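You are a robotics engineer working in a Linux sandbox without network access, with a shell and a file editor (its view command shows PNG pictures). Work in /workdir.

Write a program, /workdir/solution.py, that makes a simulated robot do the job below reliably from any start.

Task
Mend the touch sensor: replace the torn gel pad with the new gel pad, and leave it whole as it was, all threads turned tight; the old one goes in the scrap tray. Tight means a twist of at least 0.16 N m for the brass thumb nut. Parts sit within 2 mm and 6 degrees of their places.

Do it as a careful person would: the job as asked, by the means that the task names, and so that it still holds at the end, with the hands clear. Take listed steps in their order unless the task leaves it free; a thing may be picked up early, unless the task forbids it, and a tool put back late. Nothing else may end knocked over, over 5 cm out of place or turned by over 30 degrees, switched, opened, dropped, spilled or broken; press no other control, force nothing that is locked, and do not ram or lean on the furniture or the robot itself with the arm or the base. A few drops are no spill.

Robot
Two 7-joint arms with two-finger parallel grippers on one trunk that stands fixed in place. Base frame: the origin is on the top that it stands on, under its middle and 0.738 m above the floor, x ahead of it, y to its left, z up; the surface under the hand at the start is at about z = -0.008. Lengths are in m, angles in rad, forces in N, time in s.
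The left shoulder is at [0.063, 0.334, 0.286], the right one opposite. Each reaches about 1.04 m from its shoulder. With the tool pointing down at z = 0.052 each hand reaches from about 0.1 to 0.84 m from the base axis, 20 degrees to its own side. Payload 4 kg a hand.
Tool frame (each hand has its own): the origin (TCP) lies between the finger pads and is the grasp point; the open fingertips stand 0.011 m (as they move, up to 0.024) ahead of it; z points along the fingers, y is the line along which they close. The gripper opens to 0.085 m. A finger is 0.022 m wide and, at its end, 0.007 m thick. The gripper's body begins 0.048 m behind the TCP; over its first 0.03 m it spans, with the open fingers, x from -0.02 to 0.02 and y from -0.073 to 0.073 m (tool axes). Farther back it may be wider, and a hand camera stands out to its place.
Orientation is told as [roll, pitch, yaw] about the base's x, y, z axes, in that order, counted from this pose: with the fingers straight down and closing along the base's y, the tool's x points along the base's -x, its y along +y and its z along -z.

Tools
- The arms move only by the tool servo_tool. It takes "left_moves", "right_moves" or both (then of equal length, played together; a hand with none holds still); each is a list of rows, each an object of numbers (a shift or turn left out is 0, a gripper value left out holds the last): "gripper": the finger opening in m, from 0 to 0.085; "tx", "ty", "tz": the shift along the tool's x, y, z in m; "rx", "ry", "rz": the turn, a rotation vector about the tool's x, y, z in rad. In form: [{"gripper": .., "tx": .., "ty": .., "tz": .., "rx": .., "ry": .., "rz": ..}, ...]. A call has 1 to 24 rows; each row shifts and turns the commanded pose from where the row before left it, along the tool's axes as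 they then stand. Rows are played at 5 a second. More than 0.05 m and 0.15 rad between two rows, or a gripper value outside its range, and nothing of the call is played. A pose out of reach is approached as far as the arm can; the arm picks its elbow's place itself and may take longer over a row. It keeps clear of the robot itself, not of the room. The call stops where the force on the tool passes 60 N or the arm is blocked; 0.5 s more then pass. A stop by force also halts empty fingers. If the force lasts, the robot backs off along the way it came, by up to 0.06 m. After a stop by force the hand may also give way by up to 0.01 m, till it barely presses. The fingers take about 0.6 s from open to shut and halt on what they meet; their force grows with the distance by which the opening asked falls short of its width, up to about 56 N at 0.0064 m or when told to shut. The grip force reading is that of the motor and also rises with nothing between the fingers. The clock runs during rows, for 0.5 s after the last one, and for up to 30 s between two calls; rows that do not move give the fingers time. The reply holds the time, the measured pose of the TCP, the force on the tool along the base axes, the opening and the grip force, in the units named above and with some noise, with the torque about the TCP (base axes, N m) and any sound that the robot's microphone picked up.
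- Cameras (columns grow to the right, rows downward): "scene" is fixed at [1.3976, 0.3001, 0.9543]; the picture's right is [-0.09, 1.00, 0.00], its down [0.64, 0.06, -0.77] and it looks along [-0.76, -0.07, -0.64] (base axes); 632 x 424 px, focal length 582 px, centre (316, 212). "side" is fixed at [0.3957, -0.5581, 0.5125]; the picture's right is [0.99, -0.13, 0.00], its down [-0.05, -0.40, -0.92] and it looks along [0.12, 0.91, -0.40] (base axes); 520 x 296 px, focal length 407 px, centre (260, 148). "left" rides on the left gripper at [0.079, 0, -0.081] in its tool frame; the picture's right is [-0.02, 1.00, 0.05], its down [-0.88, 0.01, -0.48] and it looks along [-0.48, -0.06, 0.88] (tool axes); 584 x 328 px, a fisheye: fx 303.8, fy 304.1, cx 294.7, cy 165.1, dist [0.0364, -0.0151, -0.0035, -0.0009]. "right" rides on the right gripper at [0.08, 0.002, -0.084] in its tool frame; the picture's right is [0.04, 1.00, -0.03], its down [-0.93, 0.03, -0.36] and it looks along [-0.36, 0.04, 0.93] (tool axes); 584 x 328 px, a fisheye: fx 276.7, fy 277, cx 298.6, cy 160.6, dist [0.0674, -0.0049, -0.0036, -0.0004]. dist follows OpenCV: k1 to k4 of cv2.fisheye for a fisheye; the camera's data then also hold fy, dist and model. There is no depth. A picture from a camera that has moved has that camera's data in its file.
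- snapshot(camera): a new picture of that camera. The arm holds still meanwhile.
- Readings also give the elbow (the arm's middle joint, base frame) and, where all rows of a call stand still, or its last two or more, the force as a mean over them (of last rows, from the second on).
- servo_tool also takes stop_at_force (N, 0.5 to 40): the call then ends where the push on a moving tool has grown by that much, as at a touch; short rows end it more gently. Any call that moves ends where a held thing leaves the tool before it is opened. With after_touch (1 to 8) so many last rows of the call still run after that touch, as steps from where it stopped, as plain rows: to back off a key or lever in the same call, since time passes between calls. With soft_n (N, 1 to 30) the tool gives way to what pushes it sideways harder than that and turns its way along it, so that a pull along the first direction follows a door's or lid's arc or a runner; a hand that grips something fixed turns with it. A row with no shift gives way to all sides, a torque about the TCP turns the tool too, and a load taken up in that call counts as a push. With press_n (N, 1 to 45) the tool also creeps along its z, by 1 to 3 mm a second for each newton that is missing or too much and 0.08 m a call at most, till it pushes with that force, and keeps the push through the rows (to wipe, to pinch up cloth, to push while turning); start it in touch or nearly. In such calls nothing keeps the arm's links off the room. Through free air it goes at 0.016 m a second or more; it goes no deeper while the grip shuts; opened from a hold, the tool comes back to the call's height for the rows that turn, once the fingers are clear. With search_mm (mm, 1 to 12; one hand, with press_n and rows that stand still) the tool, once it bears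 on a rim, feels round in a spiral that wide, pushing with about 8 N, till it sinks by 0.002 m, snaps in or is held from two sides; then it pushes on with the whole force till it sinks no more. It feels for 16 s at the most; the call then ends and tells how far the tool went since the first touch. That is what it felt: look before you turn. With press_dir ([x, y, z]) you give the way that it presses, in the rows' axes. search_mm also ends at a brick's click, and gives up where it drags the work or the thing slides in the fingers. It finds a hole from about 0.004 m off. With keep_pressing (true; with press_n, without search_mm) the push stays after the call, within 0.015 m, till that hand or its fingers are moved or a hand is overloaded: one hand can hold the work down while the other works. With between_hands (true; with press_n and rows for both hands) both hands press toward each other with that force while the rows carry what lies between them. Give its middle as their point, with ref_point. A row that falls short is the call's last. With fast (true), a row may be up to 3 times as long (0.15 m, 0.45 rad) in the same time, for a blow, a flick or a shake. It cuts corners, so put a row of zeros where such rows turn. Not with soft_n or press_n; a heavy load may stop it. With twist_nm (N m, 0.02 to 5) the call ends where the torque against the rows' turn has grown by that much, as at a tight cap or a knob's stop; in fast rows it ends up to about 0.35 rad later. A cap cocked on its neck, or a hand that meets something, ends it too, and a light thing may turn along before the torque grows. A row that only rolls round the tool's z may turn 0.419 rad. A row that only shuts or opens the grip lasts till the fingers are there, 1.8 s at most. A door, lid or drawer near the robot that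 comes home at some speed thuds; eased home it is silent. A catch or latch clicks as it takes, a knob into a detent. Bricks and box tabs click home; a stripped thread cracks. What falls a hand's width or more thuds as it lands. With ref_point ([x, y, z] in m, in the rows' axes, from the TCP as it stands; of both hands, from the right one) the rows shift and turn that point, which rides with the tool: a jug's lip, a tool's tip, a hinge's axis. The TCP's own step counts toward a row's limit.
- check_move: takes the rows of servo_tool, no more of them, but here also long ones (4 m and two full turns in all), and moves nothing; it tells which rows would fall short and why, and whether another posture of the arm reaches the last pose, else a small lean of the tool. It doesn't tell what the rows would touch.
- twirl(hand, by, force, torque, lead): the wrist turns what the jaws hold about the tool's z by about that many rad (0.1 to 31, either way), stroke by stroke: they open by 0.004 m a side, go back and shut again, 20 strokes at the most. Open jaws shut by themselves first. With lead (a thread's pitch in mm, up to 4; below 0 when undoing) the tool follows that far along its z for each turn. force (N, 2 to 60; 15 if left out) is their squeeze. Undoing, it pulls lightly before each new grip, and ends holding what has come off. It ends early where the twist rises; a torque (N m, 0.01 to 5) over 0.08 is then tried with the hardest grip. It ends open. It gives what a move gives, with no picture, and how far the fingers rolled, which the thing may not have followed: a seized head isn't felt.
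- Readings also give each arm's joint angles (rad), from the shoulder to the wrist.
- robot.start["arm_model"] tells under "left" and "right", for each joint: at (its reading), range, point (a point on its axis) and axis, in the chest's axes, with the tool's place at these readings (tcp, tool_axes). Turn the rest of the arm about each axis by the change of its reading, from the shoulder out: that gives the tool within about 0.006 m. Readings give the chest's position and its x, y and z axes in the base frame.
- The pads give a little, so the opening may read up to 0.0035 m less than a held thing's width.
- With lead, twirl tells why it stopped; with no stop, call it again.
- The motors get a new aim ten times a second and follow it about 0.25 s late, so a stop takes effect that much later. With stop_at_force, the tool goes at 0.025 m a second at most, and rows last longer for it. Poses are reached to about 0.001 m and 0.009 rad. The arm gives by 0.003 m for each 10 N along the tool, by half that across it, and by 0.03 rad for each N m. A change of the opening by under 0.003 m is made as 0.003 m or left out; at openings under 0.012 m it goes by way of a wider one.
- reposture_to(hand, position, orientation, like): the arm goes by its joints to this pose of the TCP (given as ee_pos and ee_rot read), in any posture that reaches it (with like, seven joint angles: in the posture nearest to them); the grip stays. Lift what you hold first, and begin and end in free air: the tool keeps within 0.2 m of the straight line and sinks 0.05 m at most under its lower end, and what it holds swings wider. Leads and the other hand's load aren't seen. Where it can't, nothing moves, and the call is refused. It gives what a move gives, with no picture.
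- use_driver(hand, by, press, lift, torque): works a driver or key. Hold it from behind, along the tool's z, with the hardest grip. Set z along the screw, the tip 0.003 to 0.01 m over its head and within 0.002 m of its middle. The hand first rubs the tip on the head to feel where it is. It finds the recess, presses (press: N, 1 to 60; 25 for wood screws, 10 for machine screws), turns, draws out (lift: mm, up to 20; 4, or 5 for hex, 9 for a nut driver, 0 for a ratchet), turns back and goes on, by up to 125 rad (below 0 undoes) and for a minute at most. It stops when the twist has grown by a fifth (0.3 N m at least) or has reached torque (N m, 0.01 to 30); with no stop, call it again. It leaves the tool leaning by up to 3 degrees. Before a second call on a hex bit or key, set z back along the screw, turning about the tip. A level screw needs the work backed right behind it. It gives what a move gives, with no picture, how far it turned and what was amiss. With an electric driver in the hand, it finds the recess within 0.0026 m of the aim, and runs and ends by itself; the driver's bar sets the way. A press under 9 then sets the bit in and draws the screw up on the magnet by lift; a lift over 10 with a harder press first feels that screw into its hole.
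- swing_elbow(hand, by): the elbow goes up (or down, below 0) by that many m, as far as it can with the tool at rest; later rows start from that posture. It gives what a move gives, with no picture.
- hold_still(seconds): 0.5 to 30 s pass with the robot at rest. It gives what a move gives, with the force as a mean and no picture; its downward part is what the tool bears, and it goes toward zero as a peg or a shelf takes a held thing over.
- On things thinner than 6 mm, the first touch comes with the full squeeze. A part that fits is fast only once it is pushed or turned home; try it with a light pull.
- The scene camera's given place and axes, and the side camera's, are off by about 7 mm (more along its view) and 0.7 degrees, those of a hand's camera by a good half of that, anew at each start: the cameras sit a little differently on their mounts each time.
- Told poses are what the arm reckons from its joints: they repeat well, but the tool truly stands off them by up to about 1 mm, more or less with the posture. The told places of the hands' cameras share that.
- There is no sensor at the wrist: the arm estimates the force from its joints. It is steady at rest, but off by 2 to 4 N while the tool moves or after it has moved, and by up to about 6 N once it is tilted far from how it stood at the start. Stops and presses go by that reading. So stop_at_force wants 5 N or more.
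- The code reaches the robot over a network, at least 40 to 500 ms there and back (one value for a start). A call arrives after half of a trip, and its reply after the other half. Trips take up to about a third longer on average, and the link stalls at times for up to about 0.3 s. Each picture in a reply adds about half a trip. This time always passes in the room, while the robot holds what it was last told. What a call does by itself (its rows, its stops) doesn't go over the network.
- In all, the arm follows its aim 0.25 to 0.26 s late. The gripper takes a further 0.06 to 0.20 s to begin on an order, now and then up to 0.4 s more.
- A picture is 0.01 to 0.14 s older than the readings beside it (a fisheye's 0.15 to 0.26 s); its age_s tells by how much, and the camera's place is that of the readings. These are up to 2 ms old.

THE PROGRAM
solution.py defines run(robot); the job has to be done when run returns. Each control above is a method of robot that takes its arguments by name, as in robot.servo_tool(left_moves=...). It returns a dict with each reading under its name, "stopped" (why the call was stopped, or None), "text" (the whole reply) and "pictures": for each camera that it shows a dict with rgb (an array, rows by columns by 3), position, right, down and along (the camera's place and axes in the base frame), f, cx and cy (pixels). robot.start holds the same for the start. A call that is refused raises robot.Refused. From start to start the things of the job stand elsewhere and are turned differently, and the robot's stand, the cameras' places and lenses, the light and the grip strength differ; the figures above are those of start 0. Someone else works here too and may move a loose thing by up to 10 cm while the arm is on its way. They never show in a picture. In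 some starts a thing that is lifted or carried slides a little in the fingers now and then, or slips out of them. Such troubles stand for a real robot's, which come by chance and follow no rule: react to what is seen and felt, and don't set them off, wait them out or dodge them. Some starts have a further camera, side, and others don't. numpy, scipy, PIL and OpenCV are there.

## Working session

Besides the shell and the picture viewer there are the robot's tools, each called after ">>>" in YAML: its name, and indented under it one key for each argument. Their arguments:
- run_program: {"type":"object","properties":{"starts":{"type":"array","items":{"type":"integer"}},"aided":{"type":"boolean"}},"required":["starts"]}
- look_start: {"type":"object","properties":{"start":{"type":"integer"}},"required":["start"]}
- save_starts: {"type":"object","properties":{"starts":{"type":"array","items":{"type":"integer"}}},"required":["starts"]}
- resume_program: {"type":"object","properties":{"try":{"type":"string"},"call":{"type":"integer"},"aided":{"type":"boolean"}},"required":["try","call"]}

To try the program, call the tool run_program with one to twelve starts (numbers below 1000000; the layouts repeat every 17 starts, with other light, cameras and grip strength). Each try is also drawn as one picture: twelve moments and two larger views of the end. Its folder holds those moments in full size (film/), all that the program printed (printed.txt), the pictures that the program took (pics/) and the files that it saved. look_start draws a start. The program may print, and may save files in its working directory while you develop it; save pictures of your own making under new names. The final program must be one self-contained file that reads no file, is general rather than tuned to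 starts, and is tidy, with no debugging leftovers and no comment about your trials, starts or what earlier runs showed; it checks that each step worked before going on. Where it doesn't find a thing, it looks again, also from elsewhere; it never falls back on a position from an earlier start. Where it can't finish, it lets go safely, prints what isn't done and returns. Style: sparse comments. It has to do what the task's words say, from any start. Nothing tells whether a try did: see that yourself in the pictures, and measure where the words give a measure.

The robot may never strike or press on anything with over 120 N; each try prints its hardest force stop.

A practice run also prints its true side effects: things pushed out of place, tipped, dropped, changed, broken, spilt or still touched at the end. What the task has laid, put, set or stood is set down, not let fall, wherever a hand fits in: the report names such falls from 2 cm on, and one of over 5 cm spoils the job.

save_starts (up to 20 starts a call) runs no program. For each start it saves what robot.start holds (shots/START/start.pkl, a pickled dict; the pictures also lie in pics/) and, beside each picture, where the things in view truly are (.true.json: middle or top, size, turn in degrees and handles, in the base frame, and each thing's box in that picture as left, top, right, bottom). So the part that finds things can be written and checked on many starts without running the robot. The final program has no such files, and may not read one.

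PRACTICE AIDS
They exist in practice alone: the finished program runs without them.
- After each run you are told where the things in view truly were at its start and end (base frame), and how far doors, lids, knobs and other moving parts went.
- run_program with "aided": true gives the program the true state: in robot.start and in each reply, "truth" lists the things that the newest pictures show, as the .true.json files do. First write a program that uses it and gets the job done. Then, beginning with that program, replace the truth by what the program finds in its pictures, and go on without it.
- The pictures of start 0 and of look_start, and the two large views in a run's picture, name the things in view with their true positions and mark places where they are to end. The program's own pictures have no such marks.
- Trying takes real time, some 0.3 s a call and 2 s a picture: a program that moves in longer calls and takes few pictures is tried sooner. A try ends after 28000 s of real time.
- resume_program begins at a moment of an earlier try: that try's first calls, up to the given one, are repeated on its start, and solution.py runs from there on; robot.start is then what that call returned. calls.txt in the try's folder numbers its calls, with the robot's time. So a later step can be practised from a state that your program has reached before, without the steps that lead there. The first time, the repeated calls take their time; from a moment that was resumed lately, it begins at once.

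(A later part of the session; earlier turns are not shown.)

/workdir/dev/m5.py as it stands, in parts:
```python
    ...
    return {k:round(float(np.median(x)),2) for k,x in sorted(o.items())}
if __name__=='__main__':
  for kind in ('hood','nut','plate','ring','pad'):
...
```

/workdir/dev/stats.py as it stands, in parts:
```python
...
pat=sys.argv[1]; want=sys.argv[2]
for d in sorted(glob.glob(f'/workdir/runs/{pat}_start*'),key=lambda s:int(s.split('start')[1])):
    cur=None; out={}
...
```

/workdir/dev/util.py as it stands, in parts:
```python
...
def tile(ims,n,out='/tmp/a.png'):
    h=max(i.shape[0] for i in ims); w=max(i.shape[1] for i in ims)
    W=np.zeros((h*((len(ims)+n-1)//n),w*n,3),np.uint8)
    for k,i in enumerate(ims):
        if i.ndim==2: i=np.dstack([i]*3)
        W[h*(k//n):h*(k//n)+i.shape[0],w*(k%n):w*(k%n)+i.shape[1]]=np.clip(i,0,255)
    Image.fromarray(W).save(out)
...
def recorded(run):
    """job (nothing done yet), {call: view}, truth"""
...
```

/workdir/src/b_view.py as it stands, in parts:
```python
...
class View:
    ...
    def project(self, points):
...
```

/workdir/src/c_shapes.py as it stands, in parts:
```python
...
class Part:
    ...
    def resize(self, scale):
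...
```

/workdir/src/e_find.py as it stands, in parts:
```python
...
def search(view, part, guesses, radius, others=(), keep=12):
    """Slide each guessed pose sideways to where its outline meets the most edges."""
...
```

>>> run_program:
  starts: [107,108,109,110,111,112,113,114,115,116,117,118]
  aided: true

```text
start 107: the program ran to its end; ended at 1014 s after 408 calls; force stops 0; side effects: ts pad torn was dropped, not set down; ts hood was dropped, not set down; picture: runs/015_start107/film.png
truly, at the start (base frame, m): new gel pad middle [0.549, 0.465, 0.006], turned 112.0 degrees; dust hood middle [0.447, 0.285, 0.076], turned 47.0 degrees; scrap tray top [0.368, 0.054, -0.002], turned 71.0 degrees; leaflet middle [0.304, 0.542, 0.135], turned 49.0 degrees; scrap tray middle [0.368, 0.054, 0.008], turned 71.0 degrees
truly, at the end (base frame, m): new gel pad middle [0.501, 0.382, 0.006], turned 107.0 degrees; light ring middle [0.5, 0.25, 0.005], turned 47.0 degrees; clamp plate middle [0.573, 0.218, -0.002], turned 14.0 degrees; brass thumb nut middle [0.577, 0.257, 0.005], turned 148.0 degrees; brass thumb nut middle [0.531, 0.515, 0.006], turned -90.0 degrees; dust hood middle [0.242, 0.109, 0.029], turned -55.0 degrees; torn gel pad middle [0.643, 0.47, 0.006], turned -74.0 degrees; scrap tray top [0.368, 0.054, -0.002], turned 71.0 degrees; scrap tray middle [0.368, 0.054, 0.008], turned 71.0 degrees
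the held thing left the tool (test)
LANDED first thumb nut [ 0.4907  0.1794 -0.0062] ([0.513, 0.258, 0.005], -43.0, 90, np.float64(0.011), array([ 0.0262, -0.0672]))
the held thing left the tool (test)
LANDED second thumb nut [0.4793 0.3245 0.0684] ([0.531, 0.515, 0.006], -90.0, 90, np.float64(0.012), array([0.2256, 0.0958]))
the held thing left the tool (test)
LANDED clamp plate [0.4904 0.3127 0.0719] ([0.57, 0.22, -0.002], 11.0, 180, np.float64(0.004), array([ 0.0375, -0.1347]))
the held thing left the tool (test)
LANDED light ring [0.4914 0.3117 0.0719] ([0.5, 0.25, 0.005], 47.0, 14, np.float64(0.011), array([ 0.0114, -0.0632]))
the held thing left the tool (test)
LANDED torn gel pad [0.5209 0.3413 0.0019] ([0.643, 0.47, 0.006], -74.0, 0, np.float64(0.012), array([ 0.2696, -0.0166]))
the held thing left the tool (test)
LANDED new gel pad [ 0.5288  0.3846 -0.0062] ([0.501, 0.382, 0.006], 107.0, 0, np.float64(0.012), array([0.1082, 0.0265]))
the held thing left the tool (test)
LANDED dust hood [0.2696 0.1064 0.0228] ([0.242, 0.109, 0.029], -55.0, 0, np.float64(0.035), array([-0.2681,  0.028 ]))
wall 998

start 108: the program ran to its end; ended at 872 s after 370 calls; force stops 0; side effects: ts nut2 on the floor; ts pad torn was dropped, not set down; picture: runs/015_start108/film.png
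truly, at the start (base frame, m): new gel pad middle [0.672, 0.23, 0.006], turned -131.0 degrees; dust hood middle [0.541, 0.237, 0.07], turned 41.0 degrees; scrap tray top [0.397, 0.063, -0.001], turned 49.0 degrees; leaflet middle [0.4, 0.517, 0.119], turned 56.0 degrees; scrap tray middle [0.397, 0.063, 0.009], turned 49.0 degrees
truly, at the end (base frame, m): new gel pad middle [0.553, 0.237, 0.058], turned -140.0 degrees; light ring middle [0.613, 0.191, 0.008], turned 35.0 degrees; clamp plate middle [0.44, 0.238, 0.003], turned 71.0 degrees; brass thumb nut middle [0.603, 0.158, 0.002], turned 55.0 degrees; dust hood middle [0.54, 0.29, 0.066], turned 39.0 degrees; torn gel pad middle [0.761, 0.278, 0.01], turned -112.0 degrees; scrap tray top [0.397, 0.063, -0.001], turned 49.0 degrees; leaflet middle [0.4, 0.517, 0.119], turned 56.0 degrees; scrap tray middle [0.397, 0.063, 0.009], turned 49.0 degrees
the held thing left the tool (test)
LANDED second thumb nut [0.6023 0.2823 0.002 ] ([0.603, 0.161, 0.002], 56.0, 0, np.float64(0.007), array([-0.0039, -0.0974]))
the held thing left the tool (test)
LANDED clamp plate [ 0.3975  0.224  -0.0054] ([0.44, 0.238, 0.003], 71.0, 11, np.float64(0.008), array([-0.0752,  0.0682]))
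the held thing left the tool (test)
LANDED light ring [0.6014 0.267  0.0474] ([0.613, 0.191, 0.008], 35.0, 167, np.float64(0.013), array([ 0.0235, -0.0815]))
the held thing left the tool (test)
LANDED torn gel pad [ 0.6317  0.2927 -0.0054] ([0.761, 0.278, 0.01], -112.0, 111, np.float64(0.015), array([ 0.192, -0.114]))
the held thing left the tool (test)
LANDED new gel pad [0.5409 0.2368 0.0474] ([0.554, 0.24, 0.058], -139.0, 0, np.float64(0.063), array([ 0.0116, -0.0057]))
the held thing left the tool (test)
LANDED dust hood [0.5412 0.2368 0.0474] ([0.54, 0.29, 0.066], 39.0, 53, np.float64(0.071), array([0.0342, 0.0411]))
wall 834

start 109: the program ran to its end; ended at 1008 s after 365 calls; force stops 0; side effects: ts pad torn was dropped, not set down; ts pad was dropped, not set down; picture: runs/015_start109/film.png
truly, at the start (base frame, m): new gel pad middle [0.622, 0.4, 0.01], turned 143.0 degrees; dust hood middle [0.52, 0.268, 0.083], turned 52.0 degrees; scrap tray top [0.458, 0.053, 0.001], turned 71.0 degrees; leaflet middle [0.387, 0.527, 0.137], turned 61.0 degrees; scrap tray middle [0.458, 0.053, 0.011], turned 71.0 degrees
truly, at the end (base frame, m): 
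the held thing left the tool (test)
LANDED first thumb nut [0.4506 0.2146 0.0056] ([0.463, 0.216, 0.014], -131.0, 0, np.float64(0.017), array([-0.076 ,  0.0125]))
the held thing left the tool (test)
LANDED second thumb nut [0.5563 0.2776 0.0745] ([0.549, 0.285, 0.082], -166.0, 0, np.float64(0.085), array([ 0.0315, -0.012 ]))
the held thing left the tool (test)
LANDED clamp plate [0.5624 0.3974 0.0223] ([0.53, 0.447, 0.002], -28.0, 0, np.float64(0.005), array([0.1466, 0.1037]))
the held thing left the tool (test)
LANDED light ring [ 0.61    0.1779 -0.0027] ([0.614, 0.206, 0.002], 91.0, 0, np.float64(0.005), array([ 0.0101, -0.112 ]))
the held thing left the tool (test)
LANDED torn gel pad [ 0.6377  0.315  -0.0027] None
the held thing left the tool (test)
LANDED new gel pad [0.5702 0.321  0.0463] None
the held thing left the tool (test)
LANDED dust hood [ 0.3704  0.1712 -0.0027] None
wall 920

start 110: the program ran to its end; ended at 992 s after 381 calls; force stops 0; side effects: ts nut2 was dropped, not set down; picture: runs/015_start110/film.png
truly, at the start (base frame, m): new gel pad middle [0.727, 0.504, 0.007], turned -15.0 degrees; dust hood middle [0.547, 0.422, 0.074], turned 51.0 degrees; scrap tray top [0.492, 0.221, -0.001], turned 50.0 degrees; leaflet middle [0.264, 0.556, 0.139], turned 44.0 degrees; scrap tray middle [0.492, 0.221, 0.009], turned 50.0 degrees
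truly, at the end (base frame, m): new gel pad middle [0.727, 0.504, 0.007], turned -15.0 degrees; light ring middle [0.642, 0.364, 0.008], turned 62.0 degrees; clamp plate middle [0.623, 0.331, -0.001], turned 55.0 degrees; brass thumb nut middle [0.704, 0.392, 0.003], turned -74.0 degrees; brass thumb nut middle [0.484, 0.541, 0.003], turned -161.0 degrees; dust hood middle [0.329, 0.292, 0.027], turned -72.0 degrees; torn gel pad middle [0.547, 0.422, 0.058], turned 51.0 degrees; scrap tray top [0.492, 0.221, -0.001], turned 50.0 degrees; scrap tray middle [0.492, 0.221, 0.009], turned 50.0 degrees; leaflet middle [0.264, 0.556, 0.139], turned 44.0 degrees
the held thing left the tool (test)
LANDED first thumb nut [ 0.62    0.3909 -0.005 ] ([0.704, 0.392, 0.003], -74.0, 180, np.float64(0.008), array([ 0.077 , -0.1407]))
the held thing left the tool (test)
LANDED second thumb nut [0.5142 0.451  0.0027] ([0.484, 0.541, 0.003], -161.0, 180, np.float64(0.008), array([0.0538, 0.124 ]))
the held thing left the tool (test)
LANDED clamp plate [ 0.6209  0.3312 -0.005 ] ([0.623, 0.332, -0.001], 56.0, 0, np.float64(0.004), array([-0.0206, -0.1157]))
the held thing left the tool (test)
LANDED light ring [0.5636 0.446  0.0696] ([0.552, 0.43, 0.077], 44.0, 0, np.float64(0.082), array([0.0106, 0.0012]))
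matmul: Input operand 1 does not have enough dimensions (has 0, gufunc core with signature (n?,k),(k,m?)->(n?,m?) requires 1)
LANDED torn gel pad [0.5463 0.421  0.0465] ([0.547, 0.422, 0.058], 51.0, 0, np.float64(0.063), array([0.0012, 0.0001]))
matmul: Input operand 1 does not have enough dimensions (has 0, gufunc core with signature (n?,k),(k,m?)->(n?,m?) requires 1)
LANDED new gel pad [ 0.7265  0.5024 -0.0045] ([0.727, 0.504, 0.007], -15.0, 0, np.float64(0.012), array([ 0.1784, -0.0878]))
the held thing left the tool (test)
LANDED dust hood [0.5208 0.4086 0.0813] ([0.329, 0.292, 0.027], -72.0, 144, np.float64(0.032), array([-0.2372,  0.0872]))
wall 930

start 111: the program ran to its end; ended at 1113 s after 392 calls; force stops 0; side effects: ts nut2 on the floor; ts pad torn was dropped, not set down; ts pad was dropped, not set down; picture: runs/015_start111/film.png
truly, at the start (base frame, m): new gel pad middle [0.776, 0.506, 0.002], turned -173.0 degrees; dust hood middle [0.651, 0.345, 0.067], turned 41.0 degrees; scrap tray top [0.501, 0.148, -0.006], turned 18.0 degrees; leaflet middle [0.432, 0.485, 0.126], turned 30.0 degrees; scrap tray middle [0.501, 0.148, 0.004], turned 18.0 degrees
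truly, at the end (base frame, m): new gel pad middle [0.74, 0.469, 0.002], turned -162.0 degrees; light ring middle [0.667, 0.239, -0.005], turned 60.0 degrees; clamp plate middle [0.561, 0.339, -0.001], turned 84.0 degrees; brass thumb nut middle [0.586, 0.155, 0.001], turned 78.0 degrees; dust hood middle [0.483, 0.368, 0.024], turned 34.0 degrees; torn gel pad middle [0.658, 0.143, 0.002], turned 146.0 degrees; scrap tray top [0.497, 0.147, -0.006], turned 19.0 degrees; leaflet middle [0.432, 0.486, 0.126], turned 30.0 degrees; scrap tray middle [0.497, 0.147, 0.004], turned 19.0 degrees
the held thing left the tool (test)
LANDED first thumb nut [ 0.6217  0.2528 -0.0096] ([0.586, 0.155, 0.001], 78.0, 90, np.float64(0.011), array([-0.1733, -0.101 ]))
the held thing left the tool (test)
LANDED second thumb nut [ 0.6344  0.2442 -0.0096] None
the held thing left the tool (test)
LANDED clamp plate [0.5278 0.2408 0.0356] ([0.551, 0.335, -0.001], 96.0, 168, np.float64(0.009), array([-0.0821,  0.0581]))
the held thing left the tool (test)
LANDED light ring [ 0.6812  0.1947 -0.0096] ([0.662, 0.237, -0.005], 58.0, 0, np.float64(0.005), array([-0.0622, -0.0886]))
the held thing left the tool (test)
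LANDED torn gel pad [ 0.501   0.2241 -0.0096] ([0.658, 0.143, 0.002], 146.0, 0, np.float64(0.012), array([-0.1267, -0.1571]))
the held thing left the tool (test)
LANDED new gel pad [ 0.716   0.4279 -0.0096] ([0.74, 0.469, 0.002], -162.0, 0, np.float64(0.012), array([0.1485, 0.0359]))
the held thing left the tool (test)
LANDED dust hood [0.5593 0.3148 0.0441] ([0.483, 0.368, 0.024], 34.0, 165, np.float64(0.034), array([-0.112 ,  0.1275]))
wall 1029

start 112: the program ran to its end; ended at 840 s after 345 calls; force stops 0; side effects: ts pad was dropped, not set down; picture: runs/015_start112/film.png
truly, at the start (base frame, m): new gel pad middle [0.527, 0.596, 0.008], turned 78.0 degrees; dust hood middle [0.575, 0.415, 0.083], turned 52.0 degrees; scrap tray top [0.433, 0.23, -0.001], turned 55.0 degrees; leaflet middle [0.344, 0.618, 0.137], turned 61.0 degrees; scrap tray middle [0.433, 0.23, 0.009], turned 55.0 degrees
truly, at the end (base frame, m): 
the held thing left the tool (test)
LANDED first thumb nut [ 0.5265  0.4684 -0.005 ] ([0.457, 0.567, 0.007], 8.0, 90, np.float64(0.012), array([0.0462, 0.1874]))
the held thing left the tool (test)
LANDED second thumb nut [0.5839 0.4638 0.0743] ([0.586, 0.449, 0.082], 157.0, 0, np.float64(0.087), array([0.0336, 0.013 ]))
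the held thing left the tool (test)
LANDED clamp plate [ 0.455   0.4594 -0.005 ] ([0.48, 0.45, 0.0], 50.0, 0, np.float64(0.005), array([-0.0313,  0.0968]))
the held thing left the tool (test)
LANDED light ring [0.6317 0.5161 0.0036] None
the held thing left the tool (test)
LANDED torn gel pad [0.5688 0.3628 0.0561] None
the held thing left the tool (test)
LANDED new gel pad [0.5563 0.4863 0.0036] None
the held thing left the tool (test)
LANDED dust hood [0.5746 0.4148 0.0818] None
wall 839

start 113: the program ran to its end; ended at 764 s after 301 calls; force stops 0; side effects: ts pad on the floor; ts pad torn was dropped, not set down; ts hood was dropped, not set down; picture: runs/015_start113/film.png
truly, at the start (base frame, m): new gel pad middle [0.274, -0.577, 0.01], turned 60.0 degrees; dust hood middle [0.336, -0.449, 0.076], turned -46.0 degrees; scrap tray top [0.196, -0.259, 0.002], turned -70.0 degrees; leaflet middle [0.546, -0.274, 0.124], turned -56.0 degrees
truly, at the end (base frame, m): 
the held thing left the tool (test)
LANDED clamp plate [ 0.4448 -0.4847  0.0057] ([0.418, -0.438, 0.007], -49.0, 11, np.float64(0.009), array([-0.0489, -0.0664]))
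the held thing left the tool (test)
LANDED light ring [ 0.3584 -0.3024 -0.0019] None
the held thing left the tool (test)
LANDED torn gel pad [ 0.4015 -0.5052  0.0057] None
the held thing left the tool (test)
LANDED new gel pad [ 0.3177 -0.4869  0.0525] None
the held thing left the tool (test)
LANDED dust hood [ 0.3375 -0.2157 -0.0019] None
wall 759

start 114: the program ran to its end; ended at 285 s after 174 calls; force stops 0; side effects: none; picture: runs/015_start114/film.png
truly, at the start (base frame, m): new gel pad middle [0.594, 0.458, 0.007], turned -108.0 degrees; dust hood middle [0.597, 0.287, 0.081], turned 40.0 degrees; scrap tray top [0.436, 0.18, -0.003], turned 52.0 degrees; scrap tray middle [0.436, 0.18, 0.008], turned 52.0 degrees; leaflet middle [0.373, 0.511, 0.133], turned 31.0 degrees
truly, at the end (base frame, m): new gel pad middle [0.594, 0.458, 0.007], turned -108.0 degrees; dust hood middle [0.597, 0.287, 0.082], turned 40.0 degrees; scrap tray top [0.436, 0.18, -0.003], turned 52.0 degrees; scrap tray middle [0.436, 0.18, 0.008], turned 52.0 degrees; leaflet middle [0.373, 0.511, 0.133], turned 31.0 degrees
dust hood: stopped in row 12 (left hand): the held thing left the tool; the commanded pose is now the measured one
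Traceback (most recent call last):
  File "solution.py", line 1419, in run
    try: _run(r)
         ~~~~^^^
  File "solution.py", line 1451, in _run
    job.survey(); job.take_off(job.hood)
                  ~~~~~~~~~~~~^^^^^^^^^^
  File "solution.py", line 1349, in take_off
    self.bring(part, self.free_spots, self.put_aside, self.set_aside)
    ~~~~~~~~~~^^^^^^^^^^^^^^^^^^^^^^^^^^^^^^^^^^^^^^^^^^^^^^^^^^^^^^^
  File "solution.py", line 1328, in bring
    self.find(part, part.pose[:3, 3])
    ~~~~~~~~~^^^^^^^^^^^^^^^^^^^^^^^^
  File "solution.py", line 1080, in find
    raise Lost(f"the {part.name} was not found")
<run_path>.Lost: the dust hood was not found

wall 244

start 115: the program ran to its end; ended at 928 s after 398 calls; force stops 0; side effects: ts nut1 was dropped, not set down; picture: runs/015_start115/film.png
truly, at the start (base frame, m): new gel pad middle [0.71, 0.489, 0.009], turned 81.0 degrees; dust hood middle [0.609, 0.386, 0.083], turned 45.0 degrees; scrap tray top [0.54, 0.197, 0.0], turned 37.0 degrees; leaflet middle [0.328, 0.507, 0.139], turned 30.0 degrees; scrap tray middle [0.54, 0.197, 0.011], turned 37.0 degrees
truly, at the end (base frame, m): new gel pad middle [0.71, 0.489, 0.009], turned 81.0 degrees; light ring middle [0.525, 0.281, 0.022], turned -38.0 degrees; clamp plate middle [0.583, 0.289, 0.019], turned -45.0 degrees; brass thumb nut middle [0.647, 0.285, 0.004], turned -108.0 degrees; brass thumb nut middle [0.537, 0.45, 0.004], turned 143.0 degrees; dust hood middle [0.44, 0.356, 0.037], turned 47.0 degrees; torn gel pad middle [0.605, 0.409, 0.069], turned 43.0 degrees; scrap tray top [0.538, 0.192, 0.0], turned 38.0 degrees; leaflet middle [0.328, 0.507, 0.139], turned 30.0 degrees; scrap tray middle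 [0.538, 0.192, 0.011], turned 38.0 degrees
the held thing left the tool (test)
LANDED first thumb nut [ 0.6545  0.28   -0.0045] ([0.647, 0.285, 0.004], -108.0, 0, np.float64(0.008), array([-0.0449, -0.0974]))
the held thing left the tool (test)
LANDED second thumb nut [0.5643 0.414  0.0041] ([0.537, 0.45, 0.004], 143.0, 180, np.float64(0.008), array([-0.0052,  0.0969]))
the held thing left the tool (test)
LANDED clamp plate [0.503  0.2926 0.0471] ([0.583, 0.295, 0.022], -35.0, 57, np.float64(0.026), array([-0.0829, -0.0449]))
the held thing left the tool (test)
LANDED light ring [0.4848 0.2519 0.0471] ([0.529, 0.315, 0.034], 7.0, 36, np.float64(0.038), array([-0.1067,  0.0075]))
the held thing left the tool (test)
LANDED torn gel pad [0.6212 0.4515 0.0568] ([0.605, 0.409, 0.069], 43.0, 0, np.float64(0.073), array([0.0135, 0.0198]))
matmul: Input operand 1 does not have enough dimensions (has 0, gufunc core with signature (n?,k),(k,m?)->(n?,m?) requires 1)
LANDED new gel pad [ 0.7106  0.4884 -0.0045] ([0.71, 0.489, 0.009], 81.0, 0, np.float64(0.013), array([0.1443, 0.0016]))
the held thing left the tool (test)
LANDED dust hood [0.5736 0.3729 0.0819] ([0.44, 0.356, 0.037], 47.0, 7, np.float64(0.041), array([-0.1403,  0.0996]))
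wall 890

start 116: the program ran to its end; ended at 718 s after 347 calls; force stops 0; side effects: ts hood on the floor; picture: runs/015_start116/film.png
truly, at the start (base frame, m): new gel pad middle [0.716, 0.314, 0.009], turned -67.0 degrees; dust hood middle [0.514, 0.247, 0.078], turned 45.0 degrees; scrap tray top [0.32, 0.104, 0.0], turned 7.0 degrees; leaflet middle [0.435, 0.506, 0.122], turned 59.0 degrees; scrap tray middle [0.32, 0.104, 0.011], turned 7.0 degrees
truly, at the end (base frame, m): new gel pad middle [0.716, 0.314, 0.009], turned -67.0 degrees; light ring middle [0.513, 0.247, 0.057], turned 44.0 degrees; clamp plate middle [0.513, 0.247, 0.065], turned 44.0 degrees; brass thumb nut middle [0.512, 0.249, 0.081], turned 30.0 degrees; brass thumb nut middle [0.542, 0.275, 0.077], turned 44.0 degrees; dust hood middle [1.085, -0.564, -0.698], turned 89.0 degrees; torn gel pad middle [0.514, 0.247, 0.061], turned 45.0 degrees; scrap tray top [0.32, 0.104, 0.0], turned 7.0 degrees; leaflet middle [0.435, 0.506, 0.122], turned 59.0 degrees
the held thing left the tool (test)
LANDED first thumb nut [0.5193 0.2546 0.0733] ([0.512, 0.249, 0.081], 30.0, 0, np.float64(0.085), array([-0.0001,  0.0033]))
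it is not seen where it should be
LANDED second thumb nut [0.5428 0.2746 0.0698] ([0.542, 0.275, 0.077], 45.0, 0, np.float64(0.081), array([0.0395, 0.0009]))
stopped in row 10 (left hand): the held thing left the tool; the commanded pose is now the measured one
LANDED clamp plate [0.5141 0.2473 0.0619] ([0.513, 0.247, 0.065], 44.0, 0, np.float64(0.069), array([-0.0008,  0.0012]))
it is not seen where it should be
LANDED light ring [0.5144 0.2467 0.0529] ([0.513, 0.247, 0.057], 44.0, 0, np.float64(0.061), array([-0.0008,  0.0012]))
matmul: Input operand 1 does not have enough dimensions (has 0, gufunc core with signature (n?,k),(k,m?)->(n?,m?) requires 1)
LANDED torn gel pad [0.5144 0.2467 0.0495] ([0.514, 0.247, 0.061], 45.0, 0, np.float64(0.065), array([-0.0001,  0.0005]))
matmul: Input operand 1 does not have enough dimensions (has 0, gufunc core with signature (n?,k),(k,m?)->(n?,m?) requires 1)
LANDED new gel pad [ 0.7163  0.3136 -0.0037] ([0.716, 0.314, 0.009], -67.0, 0, np.float64(0.013), array([ 0.191 , -0.0933]))
the held thing left the tool (test)
LANDED dust hood [0.5141 0.2471 0.069 ] ([1.085, -0.564, -0.698], 89.0, 90, np.float64(-0.694), array([-0.1611, -0.9782]))
wall 670

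start 117: the program ran to its end; ended at 1148 s after 412 calls; force stops 0; side effects: ts hood on the floor; ts pad torn was dropped, not set down; ts nut1 was dropped, not set down; picture: runs/015_start117/film.png
truly, at the start (base frame, m): new gel pad middle [0.107, 0.212, 0.004], turned -75.0 degrees; dust hood middle [0.144, 0.065, 0.077], turned 96.0 degrees; scrap tray top [0.216, -0.158, -0.005], turned 95.0 degrees; scrap tray middle [0.216, -0.158, 0.006], turned 95.0 degrees
truly, at the end (base frame, m): new gel pad middle [0.059, 0.129, 0.01], turned 108.0 degrees; light ring middle [0.006, 0.121, -0.004], turned 121.0 degrees; clamp plate middle [0.19, 0.223, -0.004], turned 69.0 degrees; brass thumb nut middle [0.136, -0.038, -0.001], turned 87.0 degrees; brass thumb nut middle [0.095, 0.204, -0.001], turned 44.0 degrees; dust hood middle [0.589, 0.427, -0.705], turned -9.0 degrees; torn gel pad middle [0.236, -0.034, 0.004], turned -122.0 degrees; scrap tray top [0.216, -0.158, -0.005], turned 95.0 degrees; leaflet middle [-0.188, 0.103, 0.123], turned 100.0 degrees
the held thing left the tool (test)
LANDED first thumb nut [0.1232 0.0492 0.0676] ([0.136, -0.038, -0.001], 87.0, 0, np.float64(0.009), array([-0.1016,  0.0189]))
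the held thing left the tool (test)
LANDED second thumb nut [ 0.0512  0.1437 -0.0096] None
the held thing left the tool (test)
LANDED clamp plate [ 0.203   0.2602 -0.0096] None
the held thing left the tool (test)
LANDED light ring [-0.0212  0.2009 -0.0096] ([0.011, 0.123, -0.004], 121.0, 0, np.float64(0.006), array([0.0724, 0.1251]))
the held thing left the tool (test)
LANDED torn gel pad [ 0.2512 -0.0071 -0.0096] ([0.236, -0.034, 0.004], -122.0, 180, np.float64(0.014), array([-0.1088, -0.0809]))
the held thing left the tool (test)
LANDED new gel pad [0.1393 0.087  0.0499] ([0.059, 0.129, 0.01], 108.0, 132, np.float64(0.02), array([0.073 , 0.0767]))
the held thing left the tool (test)
LANDED dust hood [0.1434 0.0648 0.0499] ([0.589, 0.427, -0.705], -9.0, 144, np.float64(-0.695), array([ 0.3097, -0.4833]))
wall 1083

start 118: the program ran to its end; ended at 957 s after 375 calls; force stops 0; side effects: ts nut2 on the floor; ts pad torn was dropped, not set down; ts pad was dropped, not set down; picture: runs/015_start118/film.png
truly, at the start (base frame, m): new gel pad middle [0.666, 0.185, 0.009], turned -118.0 degrees; dust hood middle [0.615, 0.3, 0.076], turned 42.0 degrees; scrap tray top [0.473, 0.06, 0.001], turned -2.0 degrees; leaflet middle [0.403, 0.456, 0.131], turned 58.0 degrees; scrap tray middle [0.473, 0.06, 0.011], turned -2.0 degrees
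truly, at the end (base frame, m): new gel pad middle [0.645, 0.228, 0.009], turned -139.0 degrees; light ring middle [0.494, 0.313, 0.006], turned 18.0 degrees; clamp plate middle [0.652, 0.485, 0.002], turned 8.0 degrees; brass thumb nut middle [0.586, 0.149, 0.005], turned -147.0 degrees; dust hood middle [0.546, 0.266, 0.061], turned 63.0 degrees; torn gel pad middle [0.491, 0.39, 0.019], turned 154.0 degrees; scrap tray top [0.473, 0.06, 0.001], turned -2.0 degrees; scrap tray middle [0.473, 0.06, 0.011], turned -2.0 degrees; leaflet middle [0.402, 0.456, 0.131], turned 58.0 degrees
the held thing left the tool (test)
LANDED second thumb nut [0.6193 0.3358 0.0675] ([0.586, 0.149, 0.005], -147.0, 0, np.float64(0.009), array([-0.1211, -0.0937]))
the held thing left the tool (test)
LANDED clamp plate [ 0.6446  0.4487 -0.0036] ([0.652, 0.485, 0.002], 8.0, 0, np.float64(0.006), array([0.1509, 0.1144]))
the held thing left the tool (test)
LANDED light ring [0.4469 0.1999 0.0617] ([0.494, 0.313, 0.006], 18.0, 174, np.float64(0.01), array([-0.0814,  0.0901]))
the held thing left the tool (test)
LANDED torn gel pad [ 0.5689  0.4039 -0.0036] ([0.491, 0.39, 0.019], 154.0, 90, np.float64(0.023), array([-0.0327,  0.1498]))
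the held thing left the tool (test)
LANDED new gel pad [0.6279 0.2707 0.0512] ([0.645, 0.228, 0.009], -139.0, 180, np.float64(0.013), array([-0.0245, -0.0735]))
the held thing left the tool (test)
LANDED dust hood [0.6146 0.2988 0.0512] ([0.546, 0.266, 0.061], 63.0, 39, np.float64(0.065), array([-0.0736,  0.0205]))
wall 917
```

```bash
cd /workdir/dev && grep -h LANDED ../runs/015_*/log.txt | sed 's/.*LANDED//' | awk '{$1=$1};1' | sed -E 's/\[[^]]*\] \(\[/([/' | sort | cut -c1-120; sed -n '/bring dust hood/,$p' ../runs/015_start114/log.txt | cut -c1-250 | head -24
```

```text
clamp plate ([0.418, -0.438, 0.007], -49.0, 11, (0.009), ([-0.0489, -0.0664]))
clamp plate ([0.44, 0.238, 0.003], 71.0, 11, (0.008), ([-0.0752, 0.0682]))
clamp plate ([0.48, 0.45, 0.0], 50.0, 0, (0.005), ([-0.0313, 0.0968]))
clamp plate ([0.513, 0.247, 0.065], 44.0, 0, (0.069), ([-0.0008, 0.0012]))
clamp plate ([0.53, 0.447, 0.002], -28.0, 0, (0.005), ([0.1466, 0.1037]))
clamp plate ([0.551, 0.335, -0.001], 96.0, 168, (0.009), ([-0.0821, 0.0581]))
clamp plate ([0.57, 0.22, -0.002], 11.0, 180, (0.004), ([ 0.0375, -0.1347]))
clamp plate ([0.583, 0.295, 0.022], -35.0, 57, (0.026), ([-0.0829, -0.0449]))
clamp plate ([0.623, 0.332, -0.001], 56.0, 0, (0.004), ([-0.0206, -0.1157]))
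clamp plate ([0.652, 0.485, 0.002], 8.0, 0, (0.006), ([0.1509, 0.1144]))
clamp plate [ 0.203 0.2602 -0.0096] None
dust hood ([0.242, 0.109, 0.029], -55.0, 0, (0.035), ([-0.2681, 0.028 ]))
dust hood ([0.329, 0.292, 0.027], -72.0, 144, (0.032), ([-0.2372, 0.0872]))
dust hood ([0.44, 0.356, 0.037], 47.0, 7, (0.041), ([-0.1403, 0.0996]))
dust hood ([0.483, 0.368, 0.024], 34.0, 165, (0.034), ([-0.112 , 0.1275]))
dust hood ([0.54, 0.29, 0.066], 39.0, 53, (0.071), ([0.0342, 0.0411]))
dust hood ([0.546, 0.266, 0.061], 63.0, 39, (0.065), ([-0.0736, 0.0205]))
dust hood ([0.589, 0.427, -0.705], -9.0, 144, (-0.695), ([ 0.3097, -0.4833]))
dust hood ([1.085, -0.564, -0.698], 89.0, 90, (-0.694), ([-0.1611, -0.9782]))
dust hood [ 0.3375 -0.2157 -0.0019] None
dust hood [ 0.3704 0.1712 -0.0027] None
dust hood [0.5746 0.4148 0.0818] None
first thumb nut ([0.136, -0.038, -0.001], 87.0, 0, (0.009), ([-0.1016, 0.0189]))
first thumb nut ([0.457, 0.567, 0.007], 8.0, 90, (0.012), ([0.0462, 0.1874]))
first thumb nut ([0.463, 0.216, 0.014], -131.0, 0, (0.017), ([-0.076 , 0.0125]))
first thumb nut ([0.512, 0.249, 0.081], 30.0, 0, (0.085), ([-0.0001, 0.0033]))
first thumb nut ([0.513, 0.258, 0.005], -43.0, 90, (0.011), ([ 0.0262, -0.0672]))
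first thumb nut ([0.586, 0.155, 0.001], 78.0, 90, (0.011), ([-0.1733, -0.101 ]))
first thumb nut ([0.647, 0.285, 0.004], -108.0, 0, (0.008), ([-0.0449, -0.0974]))
first thumb nut ([0.704, 0.392, 0.003], -74.0, 180, (0.008), ([ 0.077 , -0.1407]))
light ring ([0.011, 0.123, -0.004], 121.0, 0, (0.006), ([0.0724, 0.1251]))
light ring ([0.494, 0.313, 0.006], 18.0, 174, (0.01), ([-0.0814, 0.0901]))
light ring ([0.5, 0.25, 0.005], 47.0, 14, (0.011), ([ 0.0114, -0.0632]))
light ring ([0.513, 0.247, 0.057], 44.0, 0, (0.061), ([-0.0008, 0.0012]))
light ring ([0.529, 0.315, 0.034], 7.0, 36, (0.038), ([-0.1067, 0.0075]))
light ring ([0.552, 0.43, 0.077], 44.0, 0, (0.082), ([0.0106, 0.0012]))
light ring ([0.613, 0.191, 0.008], 35.0, 167, (0.013), ([ 0.0235, -0.0815]))
light ring ([0.614, 0.206, 0.002], 91.0, 0, (0.005), ([ 0.0101, -0.112 ]))
light ring ([0.662, 0.237, -0.005], 58.0, 0, (0.005), ([-0.0622, -0.0886]))
light ring [ 0.3584 -0.3024 -0.0019] None
light ring [0.6317 0.5161 0.0036] None
new gel pad ([0.059, 0.129, 0.01], 108.0, 132, (0.02), ([0.073 , 0.0767]))
new gel pad ([0.501, 0.382, 0.006], 107.0, 0, (0.012), ([0.1082, 0.0265]))
new gel pad ([0.554, 0.24, 0.058], -139.0, 0, (0.063), ([ 0.0116, -0.0057]))
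new gel pad ([0.645, 0.228, 0.009], -139.0, 180, (0.013), ([-0.0245, -0.0735]))
new gel pad ([0.71, 0.489, 0.009], 81.0, 0, (0.013), ([0.1443, 0.0016]))
new gel pad ([0.716, 0.314, 0.009], -67.0, 0, (0.013), ([ 0.191 , -0.0933]))
new gel pad ([0.727, 0.504, 0.007], -15.0, 0, (0.012), ([ 0.1784, -0.0878]))
new gel pad ([0.74, 0.469, 0.002], -162.0, 0, (0.012), ([0.1485, 0.0359]))
new gel pad [ 0.3177 -0.4869 0.0525] None
new gel pad [0.5563 0.4863 0.0036] None
new gel pad [0.5702 0.321 0.0463] None
second thumb nut ([0.484, 0.541, 0.003], -161.0, 180, (0.008), ([0.0538, 0.124 ]))
second thumb nut ([0.531, 0.515, 0.006], -90.0, 90, (0.012), ([0.2256, 0.0958]))
second thumb nut ([0.537, 0.45, 0.004], 143.0, 180, (0.008), ([-0.0052, 0.0969]))
second thumb nut ([0.542, 0.275, 0.077], 45.0, 0, (0.081), ([0.0395, 0.0009]))
second thumb nut ([0.549, 0.285, 0.082], -166.0, 0, (0.085), ([ 0.0315, -0.012 ]))
second thumb nut ([0.586, 0.149, 0.005], -147.0, 0, (0.009), ([-0.1211, -0.0937]))
second thumb nut ([0.586, 0.449, 0.082], 157.0, 0, (0.087), ([0.0336, 0.013 ]))
second thumb nut ([0.603, 0.161, 0.002], 56.0, 0, (0.007), ([-0.0039, -0.0974]))
second thumb nut [ 0.0512 0.1437 -0.0096] None
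second thumb nut [ 0.6344 0.2442 -0.0096] None
torn gel pad ([0.236, -0.034, 0.004], -122.0, 180, (0.014), ([-0.1088, -0.0809]))
torn gel pad ([0.491, 0.39, 0.019], 154.0, 90, (0.023), ([-0.0327, 0.1498]))
torn gel pad ([0.514, 0.247, 0.061], 45.0, 0, (0.065), ([-0.0001, 0.0005]))
torn gel pad ([0.547, 0.422, 0.058], 51.0, 0, (0.063), ([0.0012, 0.0001]))
torn gel pad ([0.605, 0.409, 0.069], 43.0, 0, (0.073), ([0.0135, 0.0198]))
torn gel pad ([0.643, 0.47, 0.006], -74.0, 0, (0.012), ([ 0.2696, -0.0166]))
torn gel pad ([0.658, 0.143, 0.002], 146.0, 0, (0.012), ([-0.1267, -0.1571]))
torn gel pad ([0.761, 0.278, 0.01], -112.0, 111, (0.015), ([ 0.192, -0.114]))
torn gel pad [ 0.4015 -0.5052 0.0057] None
torn gel pad [ 0.6377 0.315 -0.0027] None
torn gel pad [0.5688 0.3628 0.0561] None
[ 58  109.2] === bring dust hood put_aside
[ 65  123.0] inspect dust hood [0.99 0.96 0.93] [0.5973 0.2864 0.0452] [-0.2  0.3  0. ] -0.1000
[ 68  129.5]    grip 0.0173 77.5000 0.0172 [ 0.3 -0.2 -0.1] twist 0.7800 0.0000 [ 0. -0. 79.]
[ 69  132.4]    HEARD : pop | stopped in row 12 (left hand): the
[ 69  132.4]    pull 28.7000 stopped in row 12 (left hand): the held thing left the tool; the commanded pose is now the measured one
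[ 69  132.4] !! dust hood: stopped in row 12 (left hand): the held thing left the tool; the commanded pose is now the measured one
[ 75  142.3]    confirm dust hood [0.5974 0.2937 0.0837] [40.6886 11.5436] 0.3400
[ 78  146.1]    sightings [((0.5), ([0.5882, 0.2862, 0.0731])), ((0.45), ([0.6024, 0.2885, 0.0731])), ((0.26), ([0.5864, 0.2876, 0.0731])), ((0.26), ([0.6123, 0.3062, 0.0731]))]
[ 81  150.2]    confirm dust hood [0.5968 0.289  0.079 ] [40.5545 14.6092] 0.5100
[ 85  157.6]    sightings [((0.52), ([0.5969, 0.2818, 0.0731])), ((0.44), ([0.5956, 0.282 , 0.0731])), ((0.41), ([0.5813, 0.2687, 0.0731])), ((0.36), ([0.5939, 0.2808, 0.0731]))]
[ 89  165.4]    confirm dust hood [0.5937 0.2807 0.0705] [39.9318  0.4475] 0.5800
[ 93  171.8]    confirm dust hood [0.5939 0.2854 0.0606] [40.1943  3.7417] 0.4700
[ 97  179.1]    sightings [((0.82), ([0.6016, 0.2893, 0.0731])), ((0.8), ([0.6048, 0.292 , 0.0731])), ((0.62), ([0.5864, 0.2766, 0.0731])), ((0.62), ([0.5864, 0.2766, 0.0731]))]
[101  184.9]    confirm dust hood [0.6123 0.2965 0.0827] [39.7528  9.5562] 0.5200
[105  189.5]    sightings [((0.76), ([0.5953, 0.2846, 0.0731])), ((0.75), ([0.5922, 0.2816, 0.0731])), ((0.53), ([0.5842, 0.2978, 0.0731])), ((0.52), ([0.5754, 0.2676, 0.0731]))]
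[108  193.8]    confirm dust hood [0.5786 0.2994 0.0698] [40.7161  3.0878] 0.2100
[111  196.5]    confirm dust hood [0.578  0.268  0.0626] [39.8746  1.643 ] 0.4000
[115  201.6]    sightings [((0.68), ([0.6057, 0.2904, 0.0731])), ((0.58), ([0.6089, 0.3254, 0.0731])), ((0.49), ([0.6207, 0.2719, 0.0731])), ((0.47), ([0.607 , 0.3197, 0.0731]))]
[119  207.1]    confirm dust hood [0.6073 0.3258 0.0788] [130.3829   3.4431] 0.3900
[123  214.1]    sightings [((0.71), ([0.5991, 0.3017, 0.0731])), ((0.62), ([0.6005, 0.2997, 0.0731])), ((0.62), ([0.6005, 0.2997, 0.0731])), ((0.57), ([0.6109, 0.3378, 0.0731]))]
[127  220.1]    confirm dust hood [0.6008 0.3018 0.0725] [40.6909  3.9757] 0.1400
[130  222.7]    confirm dust hood [0.6065 0.337  0.0713] [39.7916  5.3851] 0.2300
[134  229.3]    sightings [((0.63), ([0.5899, 0.3017, 0.0731])), ((0.63), ([0.5898, 0.3016, 0.0731])), ((0.63), ([0.5898, 0.3016, 0.0731])), ((0.57), ([0.5696, 0.325 , 0.0731]))]
[138  235.9]    confirm dust hood [0.5558 0.3334 0.0749] [42.4587 22.3278] 0.2800
```

```bash
cd /workdir/dev && sed -n '/drop light ring/,$p' ../runs/015_start112/log.txt | cut -c1-250 | head -24; echo; sed -n '/drop dust hood/,$p' ../runs/015_start117/log.txt | cut -c1-250 | head
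```

```text
[215  664.3] === drop light ring
[221  669.9] inspect light ring [0.95 0.92 0.89] [0.575  0.4146 0.0561] [-0.3  0.3  0. ] 0.0000
[224  675.7]    grip 0.0562 41.9000 0.0557 [-0.2  0.3  0.2] twist 0.7400 0.0000 [ 0.  0. 22.]
[225  679.5]    pull 30.3000 
[226  679.5] DROP at row 10 0.0970
[228  684.4] !! the held thing left the tool (test)
[244  704.9] !! LANDED light ring [0.6317 0.5161 0.0036] None
[244  704.9] === drop torn gel pad
[250  712.5] inspect torn gel pad [0.98 0.95 0.92] [0.5752 0.4143 0.0523] [-0.4 -0.   0. ] 0.1000
[253  718.1]    grip 0.0363 43.2000 0.0364 [ 0.1 -0.3  0.2] twist 0.7400 0.0000 [ 0.  0. 28.]
[254  721.9]    pull 29.4000 
[255  721.9] DROP at row 1 0.0170
[257  725.0] !! the held thing left the tool (test)
[272  747.0] !! LANDED torn gel pad [0.5688 0.3628 0.0561] None
[272  747.0] === drop new gel pad
[276  752.2]    confirm new gel pad [ 0.5276  0.5958 -0.0022] [77.9248 11.6693] 0.9900
[280  757.3]    confirm new gel pad [ 0.5273  0.595  -0.0044] [78.0701  2.7125] 0.9100
[280  757.3]    flat [(1.0), (1.0)]
[285  760.0] inspect new gel pad [1.   0.97 0.94] [ 0.5276  0.5945 -0.005 ] [-0.5 -0.1  0. ] 0.1000
[288  765.8]    grip 0.0363 42.9000 0.0364 [-0.  -0.7  0.8] twist 0.8500 0.0000 [ 0.  0. 28.]
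[290  767.4] DROP at row 3 0.0370
[291  769.3]    HEARD : thud
[292  770.4] !! the held thing left the tool (test)
[310  795.0] !! LANDED new gel pad [0.5563 0.4863 0.0036] None

[375 1082.7] === drop dust hood
[382 1097.9]    confirm dust hood [ 0.2623  0.1282 -0.0058] [95.4451  4.9449] 0.8600
[386 1104.4]    confirm dust hood [ 0.2636  0.1264 -0.0085] [96.4062  0.1383] 0.9700
[386 1104.4]    flat [(0.96), (0.97)]
[391 1109.1] inspect dust hood [0.98 0.95 0.92] [ 0.2639  0.1264 -0.0096] [ 0.1 -0.4  0. ] -0.0000
[394 1116.5]    grip 0.0168 89.9000 0.0167 [ 0.1  0.2 -0.4] twist 0.5300 0.0000 [-0.  0. 77.]
[396 1118.2] DROP at row 5 0.1350
[398 1122.5]    HEARD : thud, thud, thud
[398 1122.5] !! the held thing left the tool (test)
[412 1147.2] !! LANDED dust hood [0.1434 0.0648 0.0499] ([0.589, 0.427, -0.705], -9.0, 144, (-0.695), ([ 0.3097, -0.4833]))
```

```bash
cd /workdir/dev && cat > drops.py <<'E'
from util import *
import re
def cases(pat='015'):
    out=[]
    for d in sorted(glob.glob(f'/workdir/runs/{pat}_start*')):
        run=os.path.basename(d)
        for l in open(d+'/log.txt'):
            m=re.match(r'\[ *(\d+) .*LANDED (.*?) \[(.*?)\] \(\[(.*?)\], (.*?), (\d+),',l)
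            if m: out.append(dict(run=run,n=int(m[1]),name=m[2],guess=np.array(m[3].split(),float),c=np.array(eval(m[4])),yaw=float(m[5]),tilt=int(m[6])))
    return out
if __name__=='__main__':
    ims=[]; cache={}
    for c in cases():
        if re.search(sys.argv[1],c['name']) and eval(sys.argv[2]):
            if c['run'] not in cache: cache={c['run']:recorded(c['run'])}
            job,views,T=cache[c['run']]
            ns=[n for n in views if n>c['n']][:2]
            for n in ns:
                v=views[n]; p=v.project(c['c']).astype(int); r=int(sys.argv[3])
                im=cv2.getRectSubPix(v.rgb.astype(np.uint8),(2*r,2*r),tuple(map(float,p)))
                im=cv2.resize(im,(300,300),interpolation=cv2.INTER_CUBIC); cv2.putText(im,f"{c['run'][-3:]} {c['tilt']}",(4,18),0,0.6,(0,255,255),2); ims.append(im)
    tile(ims,6)
E
python3 drops.py 'plate|ring' 'c["tilt"]>10' 100; cp /tmp/a.png /tmp/b.png;  python3 drops.py 'nut|pad' 'c["tilt"]>10' 45
```

```text
(no output)
```

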